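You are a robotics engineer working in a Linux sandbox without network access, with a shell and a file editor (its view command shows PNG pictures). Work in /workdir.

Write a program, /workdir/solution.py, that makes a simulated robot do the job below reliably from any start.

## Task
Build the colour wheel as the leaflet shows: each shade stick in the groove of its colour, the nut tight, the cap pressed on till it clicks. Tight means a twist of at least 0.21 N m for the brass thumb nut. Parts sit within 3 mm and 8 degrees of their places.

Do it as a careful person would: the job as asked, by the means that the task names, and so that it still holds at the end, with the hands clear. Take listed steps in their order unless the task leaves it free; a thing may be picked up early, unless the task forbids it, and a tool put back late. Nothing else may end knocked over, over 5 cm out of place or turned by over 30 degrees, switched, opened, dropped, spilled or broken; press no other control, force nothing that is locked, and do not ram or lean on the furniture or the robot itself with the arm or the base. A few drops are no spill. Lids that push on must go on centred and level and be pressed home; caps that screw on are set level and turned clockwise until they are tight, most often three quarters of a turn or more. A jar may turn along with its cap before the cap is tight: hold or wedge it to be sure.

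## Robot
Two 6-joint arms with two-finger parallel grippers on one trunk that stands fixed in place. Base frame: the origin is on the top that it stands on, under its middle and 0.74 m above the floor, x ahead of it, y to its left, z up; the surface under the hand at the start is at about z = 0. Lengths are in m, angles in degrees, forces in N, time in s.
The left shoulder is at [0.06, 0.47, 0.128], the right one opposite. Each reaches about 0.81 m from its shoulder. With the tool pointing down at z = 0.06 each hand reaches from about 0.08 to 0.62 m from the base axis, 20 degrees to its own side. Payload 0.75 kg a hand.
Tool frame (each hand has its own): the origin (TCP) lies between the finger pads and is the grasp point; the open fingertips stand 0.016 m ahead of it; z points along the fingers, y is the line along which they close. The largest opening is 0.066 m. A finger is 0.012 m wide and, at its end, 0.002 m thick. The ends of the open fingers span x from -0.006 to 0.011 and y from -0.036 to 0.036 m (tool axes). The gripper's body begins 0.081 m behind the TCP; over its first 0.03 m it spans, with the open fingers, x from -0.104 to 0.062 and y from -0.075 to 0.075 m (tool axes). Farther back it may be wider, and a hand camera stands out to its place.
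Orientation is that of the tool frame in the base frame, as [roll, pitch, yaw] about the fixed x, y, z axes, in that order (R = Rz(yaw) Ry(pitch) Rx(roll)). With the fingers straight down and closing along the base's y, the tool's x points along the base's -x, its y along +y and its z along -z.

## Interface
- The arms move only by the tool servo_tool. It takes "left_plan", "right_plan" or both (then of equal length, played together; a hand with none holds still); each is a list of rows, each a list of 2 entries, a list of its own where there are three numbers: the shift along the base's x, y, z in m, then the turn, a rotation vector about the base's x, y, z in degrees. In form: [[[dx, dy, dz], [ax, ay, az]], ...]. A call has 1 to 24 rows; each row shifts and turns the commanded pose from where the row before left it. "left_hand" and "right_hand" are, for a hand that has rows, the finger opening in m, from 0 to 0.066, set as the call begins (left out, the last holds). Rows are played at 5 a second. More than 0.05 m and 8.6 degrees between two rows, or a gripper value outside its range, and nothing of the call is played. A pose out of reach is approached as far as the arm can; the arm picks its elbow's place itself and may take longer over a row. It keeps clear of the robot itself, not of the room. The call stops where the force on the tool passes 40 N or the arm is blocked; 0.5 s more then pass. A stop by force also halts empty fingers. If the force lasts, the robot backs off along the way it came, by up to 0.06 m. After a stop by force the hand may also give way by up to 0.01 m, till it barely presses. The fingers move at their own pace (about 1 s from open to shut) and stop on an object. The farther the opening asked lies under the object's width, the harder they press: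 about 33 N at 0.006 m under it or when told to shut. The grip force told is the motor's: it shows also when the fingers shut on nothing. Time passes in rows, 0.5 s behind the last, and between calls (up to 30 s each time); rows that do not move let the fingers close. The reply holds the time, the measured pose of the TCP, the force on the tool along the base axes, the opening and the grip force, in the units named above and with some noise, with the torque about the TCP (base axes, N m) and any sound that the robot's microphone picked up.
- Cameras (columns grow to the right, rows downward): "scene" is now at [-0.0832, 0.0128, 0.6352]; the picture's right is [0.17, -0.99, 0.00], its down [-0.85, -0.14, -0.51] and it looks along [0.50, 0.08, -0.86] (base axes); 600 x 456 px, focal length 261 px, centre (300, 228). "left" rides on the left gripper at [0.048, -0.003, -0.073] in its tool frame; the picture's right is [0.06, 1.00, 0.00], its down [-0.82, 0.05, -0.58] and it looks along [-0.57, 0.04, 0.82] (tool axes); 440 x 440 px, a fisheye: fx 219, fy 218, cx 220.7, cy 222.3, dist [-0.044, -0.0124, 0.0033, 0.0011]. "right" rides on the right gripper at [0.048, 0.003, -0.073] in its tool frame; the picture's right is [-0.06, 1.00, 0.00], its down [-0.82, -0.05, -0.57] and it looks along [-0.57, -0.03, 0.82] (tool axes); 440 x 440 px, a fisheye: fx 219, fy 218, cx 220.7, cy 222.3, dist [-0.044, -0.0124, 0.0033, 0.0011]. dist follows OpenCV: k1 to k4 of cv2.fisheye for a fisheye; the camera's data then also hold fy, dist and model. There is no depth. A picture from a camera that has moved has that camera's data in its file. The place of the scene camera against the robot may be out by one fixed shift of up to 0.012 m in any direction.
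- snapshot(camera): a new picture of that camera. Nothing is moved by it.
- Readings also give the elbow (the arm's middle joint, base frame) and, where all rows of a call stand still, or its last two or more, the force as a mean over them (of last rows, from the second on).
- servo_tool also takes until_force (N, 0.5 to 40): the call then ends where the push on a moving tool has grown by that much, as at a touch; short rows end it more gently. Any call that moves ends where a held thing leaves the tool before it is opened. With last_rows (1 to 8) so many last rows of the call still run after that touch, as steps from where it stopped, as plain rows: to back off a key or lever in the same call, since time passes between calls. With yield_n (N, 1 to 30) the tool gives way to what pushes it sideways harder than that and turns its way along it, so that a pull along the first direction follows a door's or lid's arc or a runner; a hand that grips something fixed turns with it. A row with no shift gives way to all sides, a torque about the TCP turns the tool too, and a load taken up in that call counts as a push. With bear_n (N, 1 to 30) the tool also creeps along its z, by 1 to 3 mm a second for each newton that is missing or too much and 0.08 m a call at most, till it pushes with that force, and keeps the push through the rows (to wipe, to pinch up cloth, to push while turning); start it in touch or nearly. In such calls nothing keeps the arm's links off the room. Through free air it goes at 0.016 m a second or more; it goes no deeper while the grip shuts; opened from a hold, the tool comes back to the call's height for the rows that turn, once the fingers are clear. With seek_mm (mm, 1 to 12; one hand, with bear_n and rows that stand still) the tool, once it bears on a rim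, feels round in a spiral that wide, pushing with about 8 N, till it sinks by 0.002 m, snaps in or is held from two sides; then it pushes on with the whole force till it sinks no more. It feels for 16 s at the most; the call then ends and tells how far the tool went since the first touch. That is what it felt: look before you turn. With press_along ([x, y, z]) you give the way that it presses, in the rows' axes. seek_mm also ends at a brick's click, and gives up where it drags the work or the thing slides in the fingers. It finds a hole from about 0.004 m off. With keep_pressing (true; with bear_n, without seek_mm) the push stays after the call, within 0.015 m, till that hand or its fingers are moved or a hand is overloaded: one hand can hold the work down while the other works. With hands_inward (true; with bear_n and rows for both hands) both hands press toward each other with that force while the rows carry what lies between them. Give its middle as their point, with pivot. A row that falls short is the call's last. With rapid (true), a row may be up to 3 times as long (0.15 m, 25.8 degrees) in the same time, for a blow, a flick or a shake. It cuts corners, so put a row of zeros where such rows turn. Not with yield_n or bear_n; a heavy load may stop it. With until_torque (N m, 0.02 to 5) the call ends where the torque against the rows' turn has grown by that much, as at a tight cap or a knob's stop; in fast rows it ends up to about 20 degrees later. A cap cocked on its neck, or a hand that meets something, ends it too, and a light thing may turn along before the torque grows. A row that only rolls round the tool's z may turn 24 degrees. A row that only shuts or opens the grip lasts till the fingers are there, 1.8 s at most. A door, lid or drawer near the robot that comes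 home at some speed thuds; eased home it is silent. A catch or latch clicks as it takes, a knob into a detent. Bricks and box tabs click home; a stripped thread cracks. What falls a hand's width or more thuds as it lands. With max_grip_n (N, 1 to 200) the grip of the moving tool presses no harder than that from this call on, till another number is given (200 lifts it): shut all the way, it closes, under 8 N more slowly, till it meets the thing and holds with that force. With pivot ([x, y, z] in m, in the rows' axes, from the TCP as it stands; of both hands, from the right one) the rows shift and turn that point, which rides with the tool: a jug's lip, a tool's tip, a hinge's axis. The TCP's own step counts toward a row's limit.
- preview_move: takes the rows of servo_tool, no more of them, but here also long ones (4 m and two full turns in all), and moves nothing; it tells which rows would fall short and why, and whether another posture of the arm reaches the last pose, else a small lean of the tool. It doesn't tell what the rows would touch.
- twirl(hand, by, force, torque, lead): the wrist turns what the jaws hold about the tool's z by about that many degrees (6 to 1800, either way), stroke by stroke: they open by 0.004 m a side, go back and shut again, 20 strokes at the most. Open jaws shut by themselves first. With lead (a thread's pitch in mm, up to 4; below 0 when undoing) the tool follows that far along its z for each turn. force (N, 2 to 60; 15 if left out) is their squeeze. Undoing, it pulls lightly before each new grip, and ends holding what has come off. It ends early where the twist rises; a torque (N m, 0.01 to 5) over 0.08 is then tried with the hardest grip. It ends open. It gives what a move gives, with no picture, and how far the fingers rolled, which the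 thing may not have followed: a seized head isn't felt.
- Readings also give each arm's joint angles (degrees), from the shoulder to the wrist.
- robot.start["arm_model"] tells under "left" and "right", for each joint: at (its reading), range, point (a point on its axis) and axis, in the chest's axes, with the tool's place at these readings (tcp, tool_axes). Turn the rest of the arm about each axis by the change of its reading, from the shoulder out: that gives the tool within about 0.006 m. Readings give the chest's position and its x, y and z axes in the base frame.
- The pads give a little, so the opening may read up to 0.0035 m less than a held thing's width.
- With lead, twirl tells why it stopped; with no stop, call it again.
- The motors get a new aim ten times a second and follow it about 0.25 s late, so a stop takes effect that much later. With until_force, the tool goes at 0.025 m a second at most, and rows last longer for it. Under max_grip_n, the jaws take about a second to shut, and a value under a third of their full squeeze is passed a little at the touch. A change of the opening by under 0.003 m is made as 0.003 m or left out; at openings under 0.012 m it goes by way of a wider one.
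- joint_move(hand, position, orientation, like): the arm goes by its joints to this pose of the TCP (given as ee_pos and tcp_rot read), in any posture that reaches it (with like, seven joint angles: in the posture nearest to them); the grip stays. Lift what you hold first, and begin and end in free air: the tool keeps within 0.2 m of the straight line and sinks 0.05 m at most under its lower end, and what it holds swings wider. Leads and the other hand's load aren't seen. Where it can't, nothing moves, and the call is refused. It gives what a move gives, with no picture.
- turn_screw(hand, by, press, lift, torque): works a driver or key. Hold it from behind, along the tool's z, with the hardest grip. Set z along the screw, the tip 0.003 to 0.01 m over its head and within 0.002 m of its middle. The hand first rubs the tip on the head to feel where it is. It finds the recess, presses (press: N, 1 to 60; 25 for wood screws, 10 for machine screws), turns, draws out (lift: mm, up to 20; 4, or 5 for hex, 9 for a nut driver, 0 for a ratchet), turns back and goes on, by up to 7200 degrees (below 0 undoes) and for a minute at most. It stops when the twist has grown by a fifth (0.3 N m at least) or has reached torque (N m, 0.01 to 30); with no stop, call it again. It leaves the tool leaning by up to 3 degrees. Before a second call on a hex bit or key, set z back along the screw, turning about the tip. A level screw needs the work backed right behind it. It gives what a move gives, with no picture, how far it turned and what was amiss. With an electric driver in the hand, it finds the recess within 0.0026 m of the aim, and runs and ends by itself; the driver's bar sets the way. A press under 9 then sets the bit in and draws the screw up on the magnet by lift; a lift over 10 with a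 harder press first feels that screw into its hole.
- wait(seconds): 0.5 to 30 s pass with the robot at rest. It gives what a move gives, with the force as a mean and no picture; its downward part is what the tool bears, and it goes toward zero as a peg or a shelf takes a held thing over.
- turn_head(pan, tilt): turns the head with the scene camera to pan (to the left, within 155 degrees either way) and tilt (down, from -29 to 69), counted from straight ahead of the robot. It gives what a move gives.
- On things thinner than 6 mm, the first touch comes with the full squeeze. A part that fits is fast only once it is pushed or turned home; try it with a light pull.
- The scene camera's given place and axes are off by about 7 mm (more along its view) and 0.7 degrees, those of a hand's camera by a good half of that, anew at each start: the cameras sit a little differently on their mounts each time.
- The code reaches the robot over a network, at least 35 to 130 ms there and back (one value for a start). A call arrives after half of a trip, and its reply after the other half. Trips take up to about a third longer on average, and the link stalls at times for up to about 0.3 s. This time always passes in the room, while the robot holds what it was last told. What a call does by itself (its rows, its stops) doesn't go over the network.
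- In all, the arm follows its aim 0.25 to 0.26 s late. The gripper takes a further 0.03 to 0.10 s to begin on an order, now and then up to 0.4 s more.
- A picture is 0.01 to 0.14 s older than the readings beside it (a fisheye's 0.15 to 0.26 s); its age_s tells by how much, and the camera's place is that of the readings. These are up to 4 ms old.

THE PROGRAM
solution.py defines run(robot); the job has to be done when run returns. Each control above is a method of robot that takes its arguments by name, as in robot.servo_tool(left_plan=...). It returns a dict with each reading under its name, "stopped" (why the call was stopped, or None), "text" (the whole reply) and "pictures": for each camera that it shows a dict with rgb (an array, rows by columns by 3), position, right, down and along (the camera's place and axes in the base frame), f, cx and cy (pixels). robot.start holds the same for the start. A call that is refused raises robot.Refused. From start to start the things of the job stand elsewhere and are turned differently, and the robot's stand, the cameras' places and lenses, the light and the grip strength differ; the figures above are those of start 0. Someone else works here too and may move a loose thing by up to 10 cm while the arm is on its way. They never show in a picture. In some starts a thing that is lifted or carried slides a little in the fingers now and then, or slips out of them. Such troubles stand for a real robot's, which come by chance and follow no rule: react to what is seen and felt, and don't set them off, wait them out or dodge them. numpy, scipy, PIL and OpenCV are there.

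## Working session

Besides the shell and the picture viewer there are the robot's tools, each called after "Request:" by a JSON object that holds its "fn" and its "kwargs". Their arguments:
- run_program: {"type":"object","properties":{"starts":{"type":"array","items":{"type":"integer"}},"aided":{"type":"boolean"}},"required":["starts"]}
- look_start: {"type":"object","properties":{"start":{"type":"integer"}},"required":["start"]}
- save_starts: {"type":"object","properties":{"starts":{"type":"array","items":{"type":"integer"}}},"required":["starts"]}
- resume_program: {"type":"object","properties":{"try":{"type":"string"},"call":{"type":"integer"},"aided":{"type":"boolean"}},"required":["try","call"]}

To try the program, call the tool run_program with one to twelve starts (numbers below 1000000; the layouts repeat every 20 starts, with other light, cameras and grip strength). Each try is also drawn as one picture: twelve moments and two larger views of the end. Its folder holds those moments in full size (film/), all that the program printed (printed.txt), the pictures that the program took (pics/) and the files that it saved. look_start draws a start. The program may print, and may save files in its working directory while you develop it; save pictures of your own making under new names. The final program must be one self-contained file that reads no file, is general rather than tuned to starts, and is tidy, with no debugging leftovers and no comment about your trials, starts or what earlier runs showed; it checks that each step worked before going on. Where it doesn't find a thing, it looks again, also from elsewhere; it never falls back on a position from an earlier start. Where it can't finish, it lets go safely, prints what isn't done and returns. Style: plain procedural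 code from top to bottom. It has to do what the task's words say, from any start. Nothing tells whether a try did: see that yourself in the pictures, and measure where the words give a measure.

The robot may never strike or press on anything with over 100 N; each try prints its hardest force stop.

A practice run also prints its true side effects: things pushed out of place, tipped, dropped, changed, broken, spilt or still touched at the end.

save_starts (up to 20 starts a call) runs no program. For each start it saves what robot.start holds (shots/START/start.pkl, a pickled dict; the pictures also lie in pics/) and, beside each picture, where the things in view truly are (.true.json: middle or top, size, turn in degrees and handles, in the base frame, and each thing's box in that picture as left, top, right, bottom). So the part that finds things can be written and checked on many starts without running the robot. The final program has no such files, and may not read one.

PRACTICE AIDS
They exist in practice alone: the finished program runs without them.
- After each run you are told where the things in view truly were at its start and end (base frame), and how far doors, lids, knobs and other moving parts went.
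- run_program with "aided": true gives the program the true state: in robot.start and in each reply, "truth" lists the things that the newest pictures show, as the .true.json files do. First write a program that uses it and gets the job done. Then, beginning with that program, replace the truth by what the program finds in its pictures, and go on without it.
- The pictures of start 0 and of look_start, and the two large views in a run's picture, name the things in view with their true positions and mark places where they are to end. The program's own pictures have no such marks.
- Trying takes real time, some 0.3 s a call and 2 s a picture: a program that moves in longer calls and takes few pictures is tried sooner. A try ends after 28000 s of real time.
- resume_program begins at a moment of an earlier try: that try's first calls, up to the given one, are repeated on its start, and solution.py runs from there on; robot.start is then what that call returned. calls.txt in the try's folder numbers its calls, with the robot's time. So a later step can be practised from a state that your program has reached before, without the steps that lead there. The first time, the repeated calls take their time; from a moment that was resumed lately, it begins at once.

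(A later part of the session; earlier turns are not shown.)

```bash
cd /workdir; ls; wc -l src/*.py; cat build.sh; ls runs | tail -8
```

```text
build.sh
dev
pics
runs
shots
show.py
solution.py
src
start0
    88 src/a_geom.py
   214 src/b_arm.py
   156 src/c_cam.py
   118 src/d_wheel.py
    86 src/dbg.py
    80 src/e_stick.py
   131 src/f_round.py
   122 src/g_way.py
   135 src/h_plan.py
   113 src/i_find.py
    80 src/j_ready.py
   184 src/k_sticks.py
    62 src/l_search.py
   100 src/m_nut.py
    87 src/n_main.py
    43 src/x1.py
    69 src/x2.py
    53 src/x3.py
    22 src/x4.py
    31 src/x5.py
    21 src/x6.py
    20 src/x7.py
    24 src/xc.py
  2039 total
#!/bin/sh
cd /workdir
cat src/[a-w]_*.py > dev/lib.py
cat dev/lib.py src/dbg.py "$@" > solution.py
python -c "import solution"
028_start0
029_start0
029_start43
030_start0
031_start41
031_start46
031_start50
031_start53
```

```bash
cd /workdir; cat src/a_geom.py src/b_arm.py
```

```text
"""Builds the colour wheel: twelve shade sticks, cover, sleeve, washer, nut and cap."""
import cv2
import numpy as np
from scipy.ndimage import map_coordinates
from scipy.optimize import least_squares
from scipy.spatial import cKDTree
from scipy.spatial.transform import Rotation

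HANDS = ("left", "right")
UP = np.array([0.0, 0.0, 1.0])
DEG = np.pi / 180


class Trouble(Exception):
    """A step that cannot be finished."""


# ---------------------------------------------------------------- geometry

def unit(v):
    v = np.asarray(v, float)
    return v / (np.linalg.norm(v, axis=-1, keepdims=True) + 1e-12)


def rotation(vector):
    return cv2.Rodrigues(np.asarray(vector, float))[0]


def turn_z(angle):
    return rotation([0, 0, angle])


def frame(axes=None, origin=(0, 0, 0)):
    pose = np.eye(4)
    if axes is not None:
        pose[:3, :3] = axes
    pose[:3, 3] = origin
    return pose


def inverse(pose):
    return frame(pose[:3, :3].T, -pose[:3, :3].T @ pose[:3, 3])


def apply(pose, points):
    return np.asarray(points, float) @ pose[:3, :3].T + pose[:3, 3]


def nudge(v):
    """The pose of a small shift v[:3] and turn v[3:]."""
    return frame(rotation(v[3:]), v[:3])


def shifted(pose, shift):
    return frame(pose[:3, :3], pose[:3, 3] + shift)


def gap(to, start):
    """Shift and rotation vector, in base axes, that lead from one pose to another."""
    turn = to[:3, :3] @ start[:3, :3].T
    sine = 0.5 * np.array([turn[2, 1] - turn[1, 2], turn[0, 2] - turn[2, 0], turn[1, 0] - turn[0, 1]])
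    size, cosine = np.linalg.norm(sine), 0.5 * (np.trace(turn) - 1)
    if cosine < -0.9:
        return np.r_[to[:3, 3] - start[:3, 3], Rotation.from_matrix(turn).as_rotvec()]
    return np.r_[to[:3, 3] - start[:3, 3], sine * (np.arctan2(size, cosine) / size if size > 1e-12 else 1)]


def wrap(angle):
    return (angle + np.pi) % (2 * np.pi) - np.pi


def bearing(v):
    return np.arctan2(v[1], v[0])


def level(angle):
    return np.array([np.cos(angle), np.sin(angle), 0.0])


def ring(radius, height, count):
    angles = np.arange(count) * 2 * np.pi / count
    return np.c_[radius * np.cos(angles), radius * np.sin(angles), np.full(count, height)]


def tool_axes(heading, lean=0.0):
    """Fingers down, the camera looking towards heading; lean tips the fingers that way too."""
    return turn_z(heading) @ rotation([0, -lean, 0]) @ np.diag([-1.0, 1.0, -1.0])


# ---------------------------------------------------------------- arms

JOINTS = [0, 1, 3, 4, 5, 6]
JOINT_LOW = np.array([-170, -95, 25, -100, 14, -172]) * DEG
JOINT_HIGH = np.array([170, 66, 150, 100, 121, 172]) * DEG
ARMS = {}
WORLD = {}


def set_up(robot):
    """Notes each arm's geometry; joint offsets and camera mounts are calibrated later."""
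    start = robot.start
    WORLD.clear()
    WORLD.update(robot=robot, reply=start, views=[], places={}, built=[], rails=[], heard=[], shift=np.zeros(3))
    chest = frame(np.array(start["chest axes"]).T, start["chest position"])
    for hand in HANDS:
        model = start["arm_model"][hand]
        tcp = chest @ frame(Rotation.from_matrix(np.array(model["tool_axes"]).T).as_matrix(), model["tcp"])
        mount = inverse(tcp) @ camera_pose(start["pictures"][hand])
        ARMS[hand] = arm = dict(
            axes=unit(np.array(model["axis"])[JOINTS] @ chest[:3, :3].T),
            points=apply(chest, np.array(model["point"])[JOINTS]),
            zero=np.array(model["at"])[JOINTS] * DEG, tcp=tcp, aim=tcp.copy(),
            told_mount=mount, mount=mount.copy(), offsets=np.zeros(6), sag=np.zeros(6), drag=np.zeros(6), load=None, held=np.eye(4))
        arm["q"] = arm["zero"].copy()
        arm["shoulder"] = arm["points"][1]


def forward(hand, q):
    """Pose of the TCP at joint angles q, and its Jacobian."""
    arm = ARMS[hand]
    turn, shift = np.eye(3), np.zeros(3)
    axes, points = np.empty((6, 3)), np.empty((6, 3))
    for j in range(6):
        axes[j], points[j] = turn @ arm["axes"][j], turn @ arm["points"][j] + shift
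        turn = turn @ rotation(arm["axes"][j] * (q[j] - arm["zero"][j]))
        shift = points[j] - turn @ arm["points"][j]
    pose = frame(turn, shift) @ arm["tcp"]
    return pose, np.vstack([np.cross(axes, pose[:3, 3] - points).T, axes.T])


def solve(hand, pose, seed):
    """Joint angles near seed that give the pose, or None."""
    q = np.array(seed, float)
    for _ in range(25):
        here, jacobian = forward(hand, q)
        error = gap(pose, here)
        if np.abs(error).max() < 1e-6:
            return q
        step = np.linalg.solve(jacobian.T @ jacobian + 1e-7 * np.eye(6), jacobian.T @ error)
        q += step / max(1, np.abs(step).max() / 0.5)
    return None


def posture(hand, pose, margin=0.0):
    """Motor angles that truly bring the TCP to the pose, elbow up, or None if out of range."""
    arm = ARMS[hand]
    wrist = pose[:3, 3] - 0.2 * pose[:3, 2] - arm["shoulder"]
    if np.linalg.norm(wrist) > 0.602:
        return None
    side = arm["axes"][0, 2]
    seed = np.array([side * bearing(wrist), 0.3, 1.3, 0, 1.3, side * wrap(bearing(wrist) - bearing(pose[:3, 1]) + np.pi / 2)])
    q = solve(hand, pose, seed)
    if q is None:
        return None
    q = wrap(q - arm["offsets"])
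    return q if np.all(q > JOINT_LOW + margin) and np.all(q < JOINT_HIGH - margin) else None


def hand_pose(hand):
    arm = ARMS[hand]
    return forward(hand, arm["q"] + arm["offsets"])[0]


def lag(hand, q, way):
    """How far each joint trails its aim, through weight and friction, when it runs this way."""
    reach = 0.306 * np.sin(q[1] + 0.197) + 0.3 * np.sin(q[1] + q[2])
    middle = np.array([0, 0.15 - 3.2 * reach, -0.4, 0, 0, 0])
    friction = np.array([0.15, 0.28 + 2.0 * reach, 0.53, 0.16, 0.27, 0.22])
    return (middle + friction * way) * DEG + ARMS[hand]["sag"] + ARMS[hand]["drag"] * way


def note(reply):
    """Takes in the readings of a reply."""
    WORLD["reply"] = reply
    WORLD["heard"] += [line for line in reply["text"].split("\n") if line.startswith("heard")]
    for hand in HANDS:
        arm = ARMS[hand]
        told = np.array(reply[hand + "_joint angles"])[JOINTS] * DEG
        axes = Rotation.from_euler("xyz", reply[hand + "_tcp_rot"], degrees=True).as_matrix()
        q = solve(hand, frame(axes, reply[hand + "_ee_pos"]), told)
        arm["q"] = told if q is None or np.abs(q - told).max() > DEG else q
    return reply


def reading(hand, name):
    return np.array(WORLD["reply"][hand + "_" + name])


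def play(hand, aims, opening=None, rest=0, **options):
    """Sends the aim through these poses; returns the last reply. A stop that was not asked for is trouble."""
    arm = ARMS[hand]
    rows, last = [], arm["aim"]
    for aim in aims:
        step = gap(aim, last)
        parts = int(max(np.linalg.norm(step[:3]) / 0.049, np.linalg.norm(step[3:]) / (8.5 * DEG))) + 1
        rows += [[(step[:3] / parts).tolist(), (step[3:] / parts / DEG).tolist()]] * parts
        last = aim
    rows += [[[0, 0, 0], [0, 0, 0]]] * rest
    if opening is not None:
        options[hand + "_hand"] = float(opening)
    arm["aim"] = last
    for first in range(0, len(rows), 24):
        reply = note(WORLD["robot"].servo_tool(**{hand + "_plan": rows[first:first + 24]}, **options))
        options.pop(hand + "_hand", None)
        if reply["stopped"] or "out of reach" in reply["text"]:
            arm["aim"] = forward(hand, arm["q"])[0]
            if not {"until_force", "until_torque", "bear_n"} & set(options):
                raise Trouble((reply["stopped"] or "the %s arm fell short" % hand).split(";")[0])
            break
    return reply


def line(hand, q, goal, pace=0.03, bow=0.0):
    """Motor angles along the way from posture q to a pose; bow bends the way to its left."""
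    offsets = ARMS[hand]["offsets"]
    start = forward(hand, q + offsets)[0]
    way = gap(goal, start)
    end = solve(hand, goal, q + offsets) if np.linalg.norm(way[3:]) < 20 * DEG and np.linalg.norm(way[:3]) < 0.05 else None
    end = posture(hand, goal) if end is None else end - offsets
    if end is None or np.any(end < JOINT_LOW - [0, 0, 8 * DEG, 0, 0, 0] - 2 * DEG) or np.any(end > JOINT_HIGH + 2 * DEG):
        raise Trouble("a pose is out of the %s arm's reach" % hand)
    swing = max(np.linalg.norm(way[3:]), abs(end[5] - q[5] - end[0] + q[0]), np.abs(end - q).max() / 1.5)
    count = int(max((np.linalg.norm(way[:3]) + 2 * abs(bow)) / pace, swing / (8 * DEG))) + 1
    path = []
    for share in np.arange(1, count) / count:
        between = q + share * (end - q) + offsets
        place = start[:3, 3] + share * way[:3] + 4 * share * (1 - share) * bow * unit(np.cross(UP, way[:3]))
        exact = solve(hand, frame(forward(hand, between)[0][:3, :3], place), between)
        path.append((between if exact is None or exact[2] < 20 * DEG else exact) - offsets)
    return path + [end]


def running(q, before):
    """The way that each joint runs between two postures, 0 for one that stands."""
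    return np.sign(q - before) * (np.abs(q - before) > 0.04 * DEG)


def follow(hand, path, **options):
    """Runs through these motor angles, taking up the slack first and leading each joint by its friction."""
    path = [ARMS[hand]["q"]] + path
    ways = [running(q, before) for before, q in zip(path, path[1:])]
    return play(hand, [forward(hand, q + lag(hand, q, way))[0] for q, way in zip(path, ways[:1] + ways)], **options)


def move(hand, goal, pace=0.03, **options):
    """Moves the TCP along a straight line to a true pose."""
    return follow(hand, line(hand, ARMS[hand]["q"], goal, pace), rest=2, **options)


def aim_at(hand, q):
    """Gives the arm these joint angles as its aim, whatever it was told before."""
    arm, aim = ARMS[hand], forward(hand, q)[0]
    try:
        reply = note(WORLD["robot"].joint_move(hand=hand, position=aim[:3, 3].tolist(), like=(np.insert(q, 2, 0) / DEG).tolist(),
                                               orientation=Rotation.from_matrix(aim[:3, :3]).as_euler("xyz", degrees=True).tolist()))
    except WORLD["robot"].Refused:
        reply = play(hand, [aim], rest=1)
    arm["aim"] = forward(hand, arm["q"])[0] if reply["stopped"] else aim
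    if reply["stopped"]:
        raise Trouble(reply["stopped"].split(";")[0])


def relax(hand):
    """Lets the arm stand where it is without pushing or pulling."""
    aim_at(hand, ARMS[hand]["q"] + lag(hand, ARMS[hand]["q"], 0))


def step(hand, goal):
    """A short and exact move by the joints; its miss corrects the model of their sag and friction."""
    arm = ARMS[hand]
    q = line(hand, arm["q"], goal)[-1]
    way = running(q, arm["q"])
    aim_at(hand, q + lag(hand, q, way))
    note(WORLD["robot"].wait(seconds=0.5))
    if np.linalg.norm(gap(goal, hand_pose(hand))[:3]) < 0.005:
        miss = 0.12 * np.clip(q - arm["q"], -0.5 * DEG, 0.5 * DEG)
        arm.update(sag=arm["sag"] + miss * np.abs(way), drag=arm["drag"] + miss * way)


def settle(hand, goal, sideways=0.0006):
    """Comes down to the goal from just above it, again and again until the load stands on the spot."""
    held = ARMS[hand]["held"]
    for attempt in range(7):
        if attempt:
            step(hand, shifted(goal, UP * 0.005))
        step(hand, goal)
        error = gap(goal @ held, hand_pose(hand) @ held)
        if np.hypot(*error[:2]) < sideways * (1 + 0.12 * attempt) and abs(error[2]) < 0.0015:
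            return


def lower(hand, goal):
    """Steps down to the goal, and a little further if the arm stops short of it."""
    step(hand, goal)
    short = hand_pose(hand)[2, 3] - goal[2, 3]
    if short > 0.0015:
        step(hand, shifted(goal, -UP * min(short / 2, 0.002)))


def set_fingers(hand, opening, **options):
    play(hand, [], opening, rest=2, **options)
    return float(reading(hand, "gripper_width"))
```

```bash
cd /workdir; cat src/c_cam.py src/d_wheel.py
```

```text
# ---------------------------------------------------------------- cameras

def camera_pose(picture):
    axes = np.array([picture["right"], picture["down"], picture["along"]]).T
    return frame(Rotation.from_matrix(axes).as_matrix(), picture["position"])


def look(camera):
    """A new picture, with the camera's calibrated pose."""
    picture = dict(WORLD["robot"].snapshot(camera=camera)["pictures"][camera])
    picture.update(image=picture["rgb"].astype(np.float32), pose=camera_pose(picture))
    if camera in HANDS:
        picture.update(hand=camera, q=ARMS[camera]["q"], opening=float(reading(camera, "gripper_width")),
                       pose=hand_pose(camera) @ ARMS[camera]["mount"])
    return picture


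def project(picture, points):
    """Pixels of points given in the camera's frame."""
    x, y, z = np.moveaxis(np.asarray(points, float), -1, 0)
    if "dist" in picture:
        radius = np.hypot(x, y) + 1e-12
        angle = np.arctan2(radius, z)
        scale = angle * np.polyval(np.r_[picture["dist"][::-1], 1], np.minimum(angle, 1.3) ** 2) / radius
    else:
        scale = 1 / np.maximum(z, 1e-6)
    return np.stack([x * scale * picture["f"] + picture["cx"], y * scale * picture.get("fy", picture["f"]) + picture["cy"]], -1)


def pixels(picture, points):
    """Pixels of points given in the base frame."""
    return project(picture, apply(inverse(picture["pose"]), points))


def rays(picture, uv):
    """Lines of sight of pixels, in the camera's frame."""
    uv = np.asarray(uv, float)
    x, y = (uv[..., 0] - picture["cx"]) / picture["f"], (uv[..., 1] - picture["cy"]) / picture.get("fy", picture["f"])
    if "dist" not in picture:
        return unit(np.stack([x, y, np.ones_like(x)], -1))
    angle = radius = np.hypot(x, y) + 1e-12
    for _ in range(8):
        angle = radius / np.polyval(np.r_[picture["dist"][::-1], 1], np.minimum(angle, 1.3) ** 2)
    return np.stack([x / radius * np.sin(angle), y / radius * np.sin(angle), np.cos(angle)], -1)


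def sample(image, uv):
    where = [uv[..., 1].ravel(), uv[..., 0].ravel()]
    layers = [map_coordinates(image[..., c], where, order=1, mode="nearest") for c in range(image.shape[2])]
    return np.stack(layers, -1).reshape(uv.shape[:-1] + (-1,))


def tint(rgb):
    """Two hue coordinates that shadows hardly change, and a weak measure of brightness."""
    red, green, blue = np.moveaxis(np.asarray(rgb, np.float32), -1, 0)
    total = red + green + blue + 30
    return np.stack([(red - green) / total, (blue - 0.5 * (red + green)) / total, 0.08 * np.log(total)], -1)


def tone(rgb):
    """Colours on a scale where light and colour cast only add a constant, with hue counting for more than brightness."""
    logs = np.log(np.asarray(rgb, np.float32) + 20)
    return logs - 0.6 * logs.mean(-1, keepdims=True)


def plan_view(picture, plane, half_x, half_y, cell):
    """The picture laid flat on a plane (rows along its x), and the base-frame point of each cell."""
    grid = np.stack(np.meshgrid(np.arange(-half_x, half_x + cell / 2, cell), np.arange(-half_y, half_y + cell / 2, cell), 0.0,
                                indexing="ij"), -1)[:, :, 0]
    points = apply(plane, grid)
    uv = pixels(picture, points).astype(np.float32)
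    return cv2.remap(picture["image"], uv[..., 0], uv[..., 1], cv2.INTER_LINEAR), points


def likeness(tints, uv, expected):
    """Correlation between the tints at sets of pixels and the expected ones."""
    rows, columns = tints.shape[:2]
    seen = tints[np.clip(np.rint(uv[..., 1]).astype(int), 0, rows - 1), np.clip(np.rint(uv[..., 0]).astype(int), 0, columns - 1)]
    seen, expected = seen - seen.mean(-2, keepdims=True), expected - expected.mean(0)
    return (seen * expected).sum((-1, -2)) / np.sqrt((seen ** 2).sum((-1, -2)) * (expected ** 2).sum() + 1e-9)


def in_view(picture, uv):
    rows, columns = picture["image"].shape[:2]
    if "dist" in picture:
        return np.hypot(uv[..., 0] - picture["cx"], uv[..., 1] - picture["cy"]) < 0.48 * rows
    return (uv > 1).all(-1) & (uv[..., 0] < columns - 2) & (uv[..., 1] < rows - 2)


def rough_fit(picture, scale, pose, spots, colours, reach, spread):
    """Moves a pose (in the camera's frame), first by up to reach pixels, to where its spots show these colours."""
    image = cv2.GaussianBlur(scale(picture["image"]), (0, 0), 1.0)
    uv = project(picture, apply(pose, spots))
    keep = in_view(picture, uv)
    if keep.sum() < 25:
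        return pose
    spots, expected, uv = spots[keep], scale(colours)[keep], uv[keep]
    steps = np.arange(-reach, reach + 1, 2.0)
    shifts = np.stack(np.meshgrid(steps, steps), -1).reshape(-1, 2)
    shift = shifts[likeness(image, uv + shifts[:, None], expected).argmax()]
    pose = nudge(np.r_[0, 0, 0, np.cross(rays(picture, uv.mean(0)), rays(picture, uv.mean(0) + shift))]) @ pose
    dice = np.random.RandomState(0)
    for size in (1, 1, 0.7, 0.5, 0.35, 0.25):
        tries = dice.randn(300, 6) * spread * size
        moved = np.einsum("nij,pj->npi", Rotation.from_rotvec(tries[:, 3:]).as_matrix(), spots) + tries[:, None, :3]
        scores = likeness(image, project(picture, apply(pose, moved)), expected)
        pose = pose @ nudge(tries[np.argsort(-scores)[:6]].mean(0))
    return pose


def edge_normals(picture, pose, points, along, outward):
    """Pixels of model edge points and the outward normals of their edges in the picture."""
    uv = project(picture, apply(pose, points))
    tangent = project(picture, apply(pose, points + 1e-4 * along)) - uv
    normal = unit(np.c_[tangent[:, 1], -tangent[:, 0]])
    return uv, normal * np.sign((normal * (project(picture, apply(pose, points + 1e-4 * outward)) - uv)).sum(1))[:, None]


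def sharpen_edges(picture, uv, normal, offset, width=2.0):
    """Moves each offset to where the colour is half way between the edge's two sides."""
    for _ in range(2):
        run = sample(picture["image"], uv[:, None] + (offset[:, None] + np.linspace(-width, width, 9))[..., None] * normal[:, None])
        step = run[:, 0] - run[:, -1]
        share = ((run - run[:, -1:]) * step[:, None]).sum(2) / ((step ** 2).sum(1)[:, None] + 1e-6)
        offset = offset + np.clip((share[:, 1:-1].sum(1) + 0.5) * width / 4 - width, -1, 1)
    return uv + offset[:, None] * normal


def colour_edges(picture, uv, normal, inside, outside, reach):
    """Looks along each normal for the step from the inside colour to the outside one."""
    offsets = np.arange(-reach - 1.5, reach + 1.51, 0.5)
    run = tint(sample(picture["image"], uv[:, None] + offsets[None, :, None] * normal[:, None]))
    inside, outside, offsets = tint(inside)[:, None], tint(outside)[:, None], offsets[3:-3]
    misfit = np.linalg.norm(run[:, :-6] - run[:, 6:] - inside + outside, axis=2) / np.linalg.norm(inside - outside, axis=2)
    stray = np.linalg.norm((run[:, :-6] - inside)[..., :2], axis=2) + np.linalg.norm((run[:, 6:] - outside)[..., :2], axis=2)
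    best = np.argmin(misfit + stray + 0.02 * np.abs(offsets), 1)
    each = np.arange(len(uv))
    return sharpen_edges(picture, uv, normal, offsets[best]), (misfit[each, best] < 0.65) & (stray[each, best] < 0.3)


def fit_edges(picture, pose, points, uv, normal, scale, prior, spread):
    """Robust fit of a pose (in the camera's frame) to edge points; returns it, the misses and the information."""
    def misses(p):
        return ((project(picture, apply(p, points)) - uv) * normal).sum(1)

    stiffness = np.diag((0.5 / np.asarray(spread)) ** 2)
    for _ in range(4):
        miss = misses(pose)
        slope = np.array([(misses(pose @ nudge(1e-5 * e)) - miss) / 1e-5 for e in np.eye(6)]).T
        weight = 1 / (1 + (miss / scale) ** 2) ** 2
        information = slope.T @ (slope * weight[:, None])
        drift = gap(inverse(prior) @ pose, np.eye(4))
        pose = pose @ nudge(-np.linalg.solve(information + stiffness, slope.T @ (weight * miss) + stiffness @ drift))
    return pose, misses(pose), information / 0.5 ** 2


# ---------------------------------------------------------------- the wheel and the calibration

# The wheel's frame lies in the middle of its top, x along the red groove; the colours follow clockwise.
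COLOURS = {
    "red": (200, 35, 35), "orange": (225, 105, 25), "yellow": (210, 200, 30), "green": (50, 175, 35),
    "teal": (35, 145, 130), "blue": (35, 85, 200), "purple": (125, 45, 180), "pink": (235, 100, 170),
    "brown": (105, 60, 38), "black": (38, 38, 38), "grey": (135, 138, 140), "white": (230, 228, 222)}
WOOD = (195, 172, 130)
MAT_TOP = 0.008
WHEEL_TOP = 0.048
POST_HEIGHT, PIN_HEIGHT, PIN_CIRCLE = 0.088, 0.006, 0.0329
STEM_START, HEAD_START, HEAD_END, STEM_HALF, HEAD_HALF = 0.0378, 0.0696, 0.079, 0.00556, 0.0133


def groove_axes(colour):
    return turn_z(-list(COLOURS).index(colour) * 30 * DEG)


def wheel_patches():
    """Points on the wheel's top and their colours."""
    points, colours = [], []
    for colour, rgb in COLOURS.items():
        spots = [(0.0745, 0.0097), (0.0745, -0.0097), (0.063, 0)]
        spots += [(0.054, 0), (0.072, 0), (0.095, 0)] if colour in WORLD["built"] else [(0.042, 0), (0.052, 0), (0.074, 0)]
        points += [groove_axes(colour) @ [r, t, 0] for r, t in spots]
        points += [groove_axes(colour) @ level(15 * DEG) * r for r in (0.048, 0.058, 0.067, 0.076)]
        colours += [rgb] * len(spots) + [WOOD] * 4
    return np.array(points), np.array(colours, float)


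def wheel_edges():
    """Points on the outlines of the T-shaped colour marks that no stick hides, their normals and colours."""
    points, normals, colours = [], [], []
    for colour, rgb in COLOURS.items():
        for side in (1, -1):
            edge = [(HEAD_START, side * t, -1, 0) for t in (0.0088, 0.011)]
            edge += [(r, side * HEAD_HALF, 0, side) for r in (0.072, 0.0743, 0.0766)]
            edge += [(HEAD_END, side * t, 1, 0) for t in (0.0088, 0.011)]
            if colour not in WORLD["built"]:
                edge += [(r, side * STEM_HALF, 0, side) for r in (0.04, 0.0425, 0.045, 0.047, 0.0665)]
                edge += [(STEM_START, side * t, -1, 0) for t in (0.001, 0.003)]
                edge += [(HEAD_END, side * t, 1, 0) for t in (0.002, 0.0055)]
            points += [groove_axes(colour) @ [e[0], e[1], 0] for e in edge]
            normals += [groove_axes(colour) @ [e[2], e[3], 0] for e in edge]
            colours += [rgb] * len(edge)
    return np.array(points), np.array(normals), np.array(colours, float)


def spot_wheel(picture):
    """Searches the whole table for the wheel; returns its rough pose and how well it matches."""
    cell = 0.0025
    flat, points = plan_view(picture, frame(None, [0.3, 0, WHEEL_TOP]), 0.36, 0.45, cell)
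    flat = cv2.GaussianBlur(tint(flat), (0, 0), 0.8)
    spots, colours = wheel_patches()
    vivid = cv2.boxFilter(np.linalg.norm(flat[..., :2] - cv2.blur(flat[..., :2], (9, 9)), axis=2), -1, (61, 61))
    centres = np.argwhere(vivid > 0.35 * vivid.max())
    centres = centres[(centres % 2 == 0).all(1)]
    best = (-1, None)
    for yaw in np.arange(0, 360, 6) * DEG:
        offsets = (spots[::2] @ turn_z(yaw).T)[:, 1::-1] / cell
        scores = likeness(flat, centres[:, None, ::-1] + offsets, tint(colours[::2]))
        if scores.max() > best[0]:
            best = (scores.max(), frame(turn_z(yaw), points[tuple(centres[scores.argmax()])]))
    return best[1], best[0]


def measure_wheel(picture, reach=0, spread=(0.01, 0.05)):
    """Fits the colour marks; returns the wheel's pose in the camera's frame, its information and the edges' count."""
    pose = inverse(picture["pose"]) @ WORLD["wheel"]
    if reach:
        pose = rough_fit(picture, tint, pose, *wheel_patches(), reach, [0.003, 0.003, 0.006, 0.03, 0.03, 0.04])
    prior = pose
    points, outward, colours = wheel_edges()
    for search, scale in ((4, 3), (3, 1.5), (2, 0.8), (1.5, 0.6)):
        uv, normal = edge_normals(picture, pose, points, np.cross(UP, outward), outward)
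        uv, good = colour_edges(picture, uv, normal, colours, np.tile(WOOD, (len(uv), 1)), search)
        good &= in_view(picture, uv)
        pose, miss, information = fit_edges(picture, pose, points[good], uv[good], normal[good], scale, prior, np.repeat(spread, 3))
    return pose, information, int((np.abs(miss) < 0.7).sum())


def calibrate():
    """Finds the joint offsets, camera mounts and wheel pose that explain all views of the wheel."""
    views = WORLD["views"]
    wheel = WORLD["wheel"]

    def unpack(x):
        return ({h: x[6 + 12 * i:12 + 12 * i] for i, h in enumerate(HANDS)},
                {h: ARMS[h]["told_mount"] @ nudge(x[12 + 12 * i:18 + 12 * i]) for i, h in enumerate(HANDS)}, wheel @ nudge(x[:6]))

    def misses(x):
        offsets, mounts, pose = unpack(x)
        out = [x[[0, 1, 5]] / [0.03, 0.03, 0.1], [(pose[2, 3] - WHEEL_TOP) / 0.002], pose[:2, 2] / 0.04]
        out += [x[6 + 12 * i:18 + 12 * i] / ([0.02, 0.01, 0.01, 0.06, 0.04, 0.06] + [0.004] * 3 + [0.006] * 3) for i in range(2)]
        for hand, q, seen, weights in views:
            expected = inverse(forward(hand, q + offsets[hand])[0] @ mounts[hand]) @ pose
            out.append(weights @ gap(inverse(seen) @ expected, np.eye(4)))
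        return np.concatenate(out)

    start = np.concatenate([np.zeros(6)] + [np.r_[ARMS[h]["offsets"], gap(inverse(ARMS[h]["told_mount"]) @ ARMS[h]["mount"], np.eye(4))]
                                            for h in HANDS])
    fit = least_squares(misses, start, loss="soft_l1", f_scale=3.0, x_scale=0.01, max_nfev=12)
    offsets, mounts, WORLD["wheel"] = unpack(fit.x)
    for hand in HANDS:
        ARMS[hand].update(offsets=offsets[hand], mount=mounts[hand])
    return fit


def add_view(hand):
    """Looks at the wheel for the calibration; tells whether it was seen well."""
    picture = look(hand)
    pose, information, count = measure_wheel(picture, 36 if sum(v[0] == hand for v in WORLD["views"]) < 3 else 12)
    if count < 110:
        return False
    spread = np.linalg.inv(information) + np.diag([0.0002 ** 2] * 3 + [0.001 ** 2] * 3)
    WORLD["views"].append((hand, picture["q"], pose, np.linalg.cholesky(np.linalg.inv(spread)).T))
    return True
```

```bash
cd /workdir; cat src/e_stick.py src/f_round.py
```

```text
# ---------------------------------------------------------------- seeing sticks

# A stick's frame lies in the middle of its hole on the labelled face, x towards the nail.
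STICK_THICK, STICK_HALF, LABEL_HALF, HOLE = 0.0015, 0.00568, 0.0039, 0.00257
STICK_BACK, LABEL_START, LABEL_END, BODY_END, NAIL_END = -0.007, 0.0173, 0.0434, 0.049, 0.073


def stick_edges(labelled):
    """Points on the outlines of a stick's white body and their normals, which lead off the white."""
    edge = []
    for side in (1, -1):
        edge += [(x, side * STICK_HALF, 0, side) for x in np.arange(0, 0.047, 0.003)]
        for x, y, _ in map(level, side * np.arange(10, 180, 22.5) * DEG):
            edge += [(HOLE * x, HOLE * y, -x, -y)]
            edge += [(STICK_BACK + STICK_HALF * (1 + x), STICK_HALF * y, x, y)] if x < 0 else []
        if labelled:
            edge += [(x, side * LABEL_HALF, 0, -side) for x in np.arange(0.0195, 0.042, 0.003)]
            edge += [(x, side * y, way, 0) for x, way in ((LABEL_START, 1), (LABEL_END, -1)) for y in (0.0005, 0.0015, 0.0025)]
    edge = np.array(edge)
    return np.c_[edge[:, :2], np.zeros(len(edge))], np.c_[edge[:, 2:], np.zeros(len(edge))]


def fading_edges(picture, uv, normal, reach):
    """Looks along each normal for the step from white to anything else."""
    offsets = np.arange(-reach - 1, reach + 1.01, 0.5)
    run = np.log(sample(picture["image"], uv[:, None] + offsets[None, :, None] * normal[:, None]).min(2) + 15)
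    drop = run[:, :-4] - run[:, 4:]
    best = np.argmax(np.minimum(drop, 0.25 + 0.2 * drop) * np.exp(-0.25 * (offsets[2:-2] / reach) ** 2), 1)
    return sharpen_edges(picture, uv, normal, offsets[2:-2][best], 1.6), drop[np.arange(len(uv)), best] > 0.07


def fit_stick(picture, colour, pose, spread, prior=None):
    """Fits a stick's outlines; returns its pose and the share of the outlines that was found."""
    camera = picture["pose"]
    pose, prior = inverse(camera) @ pose, inverse(camera) @ (pose if prior is None else prior)
    points, outward = stick_edges(colour != "white")
    for search, scale in ((3, 2), (2, 1.2), (1.5, 0.6), (1.5, 0.4)):
        uv, normal = edge_normals(picture, pose, points, np.cross(UP, outward), outward)
        uv, good = fading_edges(picture, uv, normal, search)
        good &= in_view(picture, uv)
        pose, miss, _ = fit_edges(picture, pose, points[good], uv[good], normal[good], scale, prior, spread)
    return camera @ pose, (np.abs(miss) < 0.7).sum() / len(points)


def stick_paint(colour, x, y):
    """The colours at points in the plane of a stick; a middling grey stands for what lies under it."""
    body = (np.abs(y) < STICK_HALF) & (x > STICK_BACK) & (x < BODY_END) & (np.hypot(x, y) > HOLE)
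    label = (np.abs(y) < LABEL_HALF) & (x > LABEL_START) & (x < LABEL_END)
    nail = (np.abs(y) < 0.0062) & (x >= BODY_END) & (x < NAIL_END)
    paint, white = np.array(COLOURS[colour]), np.array(COLOURS["white"])
    return np.select([nail[..., None], label[..., None], body[..., None]], [paint, 0.8 * paint + 0.2 * white, white], (140, 137, 130))


def shows_colour(picture, pose, colour):
    """Whether a stick has this colour rather than another: by the hue of its nail and the brightness of its label."""
    body, label, nail = (np.median(sample(picture["image"], pixels(picture, apply(pose, [[x, y, 0] for x in np.arange(start, end, 0.002)
                                                                                     for y in (-0.002, 0, 0.002)]))), 0) + 1
                         for start, end in ((0.006, 0.015), (0.02, 0.033), (0.052, 0.068)))
    seen = tint(nail / body * COLOURS["white"] * label.sum() / nail.sum())
    misfits = {other: np.linalg.norm((seen - tint(rgb)) * [1, 1, 2]) for other, rgb in COLOURS.items()}
    return misfits[colour] < min(misfits.values()) + 0.02


def see_stick(picture, colour, pose, reach):
    """Finds a stick within reach pixels of where it is expected; returns its pose, or None."""
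    middle = frame(None, [0.025, 0, 0])
    x, y = (grid.ravel() for grid in np.meshgrid(np.arange(-0.0105, 0.068, 0.0033), [-0.008, -0.0048, -0.002, 0, 0.002, 0.0048, 0.008]))
    x, y = x[(x < BODY_END) | (np.abs(y) < 0.003)], y[(x < BODY_END) | (np.abs(y) < 0.003)]
    spread = np.array([0.003, 0.003, 0.004, 0.04, 0.06, 0.05])
    fits = [fit_stick(picture, colour, pose, spread)]
    if fits[0][1] < 0.85:
        for loose in (0.7, 1.6):
            guess = rough_fit(picture, tone, inverse(picture["pose"]) @ pose @ middle, np.c_[x - 0.025, y, 0 * x],
                              stick_paint(colour, x, y), reach, spread * loose)
            guess = picture["pose"] @ guess @ inverse(middle)
            fits.append(fit_stick(picture, colour, guess, spread, frame(pose[:3, :3], guess[:3, 3])))
    pose, share = max(fits, key=lambda fit: fit[1])
    return pose if share > 0.6 else None


# ---------------------------------------------------------------- seeing round parts

# Radius and height of the rims of each round part, from its foot up; its frame lies in the middle of its foot.
SHAPES = {
    "cover": ((0.044, 0), (0.044, 0.006), (0.014, 0.006), (0.014, 0.022)),
    "sleeve": ((0.011, 0), (0.011, 0.036)),
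    "washer": ((0.011, 0), (0.011, 0.002)),
    "nut": ((0.01465, 0.004), (0.01465, 0.015)),
    "cap": ((0.0089, 0), (0.0089, 0.0118), (0.0079, 0.0154), (0.005, 0.0182), (0.001, 0.0195))}
BORES = {"cover": 0.0044, "sleeve": 0.0044, "washer": 0.0043, "nut": 0.0041}
PAINTS = {"cover": (40, 40, 42), "sleeve": (190, 50, 105), "washer": (120, 118, 112), "nut": (150, 115, 35), "cap": (190, 50, 105)}


def height_of(name):
    return SHAPES[name][-1][1]


def round_edges(name, eye):
    """Points on the outline and the creases of a round part as seen from a point of its frame, and the edges' directions."""
    rims = np.array(SHAPES[name])
    profile = np.vstack([[0, rims[0, 1]], rims, [0, rims[-1, 1]]])
    normals = unit(np.diff(profile, axis=0)[:, ::-1] * [1, -1])
    far, side = np.hypot(*eye[:2]), bearing(eye)
    points, along = [], []
    for k, (radius, height) in enumerate(list(rims) + ([(BORES[name], rims[-1, 1])] if name in BORES else [])):
        for angle in side + (np.arange(0, 1, 1 / int(12 + 1100 * radius)) + 0.01) * 2 * np.pi:
            sight = [far * np.cos(angle - side) - radius, eye[2] - height]
            faces = unit(normals[[k, k + 1] if k < len(rims) else [-1, -1]]) @ unit(sight) > 0.05
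            sharp = k == len(rims) or normals[k] @ normals[k + 1] < 0.5
            if faces.sum() == 1 or (sharp and faces.all()):
                points.append(radius * level(angle) + UP * height)
                along.append(level(angle + np.pi / 2))
    for low, high, (outward, upward) in zip(rims, rims[1:], normals[1:]):
        cosine = (low[0] * outward - upward * (eye[2] - low[1])) / (far * outward + 1e-9)
        count = int(np.linalg.norm(high - low) * far / np.linalg.norm(eye) / 0.0015)
        for angle in side + np.arccos(cosine) * np.array([1, -1]) if abs(cosine) < 1 else ():
            for radius, height in low + (high - low) * (np.arange(count)[:, None] + 0.5) / count:
                points.append(radius * level(angle) + UP * height)
                along.append(unit((high - low)[0] * level(angle) + UP * (high - low)[1]))
    return np.array(points), np.array(along)


def behind_fingers(picture, points):
    """Which points, given in the camera's frame, a finger hides."""
    mount = ARMS[picture["hand"]]["mount"]
    eye, sight = mount[:3, 3], points @ mount[:3, :3].T
    share = np.minimum((0.017 - eye[2]) / np.maximum(sight[:, 2], 1e-6), (eye[0] + 0.012) / np.maximum(-sight[:, 0], 1e-6))
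    last = eye + np.minimum(share, 1)[:, None] * sight
    return (last[:, 0] < 0.014) & (np.abs(last[:, 1]) > picture["opening"] / 2 + 0.001)


def seen_edges(picture, name, pose):
    """The visible edge points of a round part at a pose in the camera's frame, their pixels and normals."""
    points, along = round_edges(name, inverse(pose)[:3, 3])
    uv = project(picture, apply(pose, points))
    tangent = unit(project(picture, apply(pose, points + 1e-4 * along)) - uv)
    keep = in_view(picture, uv) & ~behind_fingers(picture, apply(pose, points))
    return points[keep], uv[keep], tangent[keep] @ [[0, -1], [1, 0]]


def edge_strength(picture, uv, normal):
    """How sharply the colour changes across these pixels along the normals, rather than along the edge."""
    if "slopes" not in picture:
        logs = np.log(cv2.GaussianBlur(picture["image"], (0, 0), 0.8) + 25)
        logs = 1.5 * logs - 0.5 * logs.mean(2, keepdims=True)
        dx, dy = cv2.Sobel(logs, -1, 1, 0) / 8, cv2.Sobel(logs, -1, 0, 1) / 8
        picture["slopes"] = np.dstack([(dx * dx).mean(2), (dx * dy).mean(2), (dy * dy).mean(2)])
    xx, xy, yy = np.moveaxis(sample(picture["slopes"], uv), -1, 0)
    across = xx * normal[..., 0] ** 2 + 2 * xy * normal[..., 0] * normal[..., 1] + yy * normal[..., 1] ** 2
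    return np.sqrt(np.maximum(across, 0)) - np.sqrt(np.maximum(xx + yy - across, 0))


def fit_round(picture, name, pose, prior, spread):
    """Fits a round part's edges, in the camera's frame; returns its pose and the share of the edges that was found."""
    share = 0
    for reach, scale in ((3, 2), (2.5, 1.5), (2, 1), (1.5, 0.7), (1.5, 0.5)):
        points, uv, normal = seen_edges(picture, name, pose)
        if len(points) < 15:
            return pose, 0
        offsets = np.arange(-reach, reach + 0.01, 0.25)
        strength = edge_strength(picture, uv[:, None] + offsets[:, None] * normal[:, None], normal[:, None])
        best = np.argmax(strength * np.exp(-0.3 * (offsets / reach) ** 2), 1)
        good = (strength[np.arange(len(uv)), best] > 0.008) & (best > 0) & (best < len(offsets) - 1)
        uv = sharpen_edges(picture, uv, normal, offsets[best], 1.6)
        pose, miss, _ = fit_edges(picture, pose, points[good], uv[good], normal[good], scale, prior, spread)
        share = (np.abs(miss) < 0.7).sum() / len(points)
    return pose, share


def see_round(picture, name, pose, reach, depth=0.002, tilt=0.01):
    """Finds a round part within reach pixels of where it is expected; returns its pose and how well it fits."""
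    camera = picture["pose"]
    prior = inverse(camera) @ pose
    _, uv, normal = seen_edges(picture, name, prior)
    if len(uv) < 15:
        return pose, 0
    steps = np.arange(-reach, reach + 0.1, 1.0)
    shifts = np.stack(np.meshgrid(steps, steps), -1)
    scores = np.tanh(edge_strength(picture, uv + shifts[:, :, None], normal) / 0.025).mean(2)
    fits = []
    for cell in peaks(scores, 3, 3):
        sight = rays(picture, uv.mean(0) + np.array([[0, 0], shifts[cell]])) @ camera[:3, :3].T
        drop = apply(pose, UP * height_of(name) / 2)[2] - camera[2, 3]
        guess = inverse(camera) @ shifted(pose, drop * (sight[1] / sight[1, 2] - sight[0] / sight[0, 2]))
        fits.append(fit_round(picture, name, guess, guess, [0.004, 0.004, depth, tilt, tilt, 0.001]))
    found, share = max(fits, key=lambda fit: fit[1])
    return camera @ found, share


def shows_paint(picture, pose, name):
    """Whether a round part has about the hue that it should."""
    spots = ring(SHAPES[name][-1][0] * 0.7, height_of(name), 12) * [1, 1, 1 if pose[2, 2] > 0.9 else 0.5]
    seen = np.median(tint(sample(picture["image"], pixels(picture, apply(pose, spots)))), 0)
    return np.linalg.norm(seen - tint(PAINTS[name])) < 0.2


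def see_round_anyhow(picture, name, pose):
    """Finds a round part that may stand, lean or lie about where it is expected; returns its pose and how well it fits."""
    centre, middle = apply(pose, UP * height_of(name) / 2), frame(None, -UP * height_of(name) / 2)
    best = see_round(picture, name, frame(None, pose[:3, 3]), 36)
    if name != "washer" and best[1] < 0.9:
        for tilt in (15,) if name == "cover" else (55, 90):
            for heading in np.arange(0, 360, 30) * DEG:
                axes = turn_z(heading) @ rotation([0, tilt * DEG, 0])
                guess = frame(axes, centre) @ middle
                guess = shifted(guess, UP * (pose[2, 3] - apply(guess, outline(name))[:, 2].min()))
                found, share = see_round(picture, name, guess, 24, 0.004, 0.15)
                best = max(best, (found, share - 0.1), key=lambda fit: fit[1])
    return best
```

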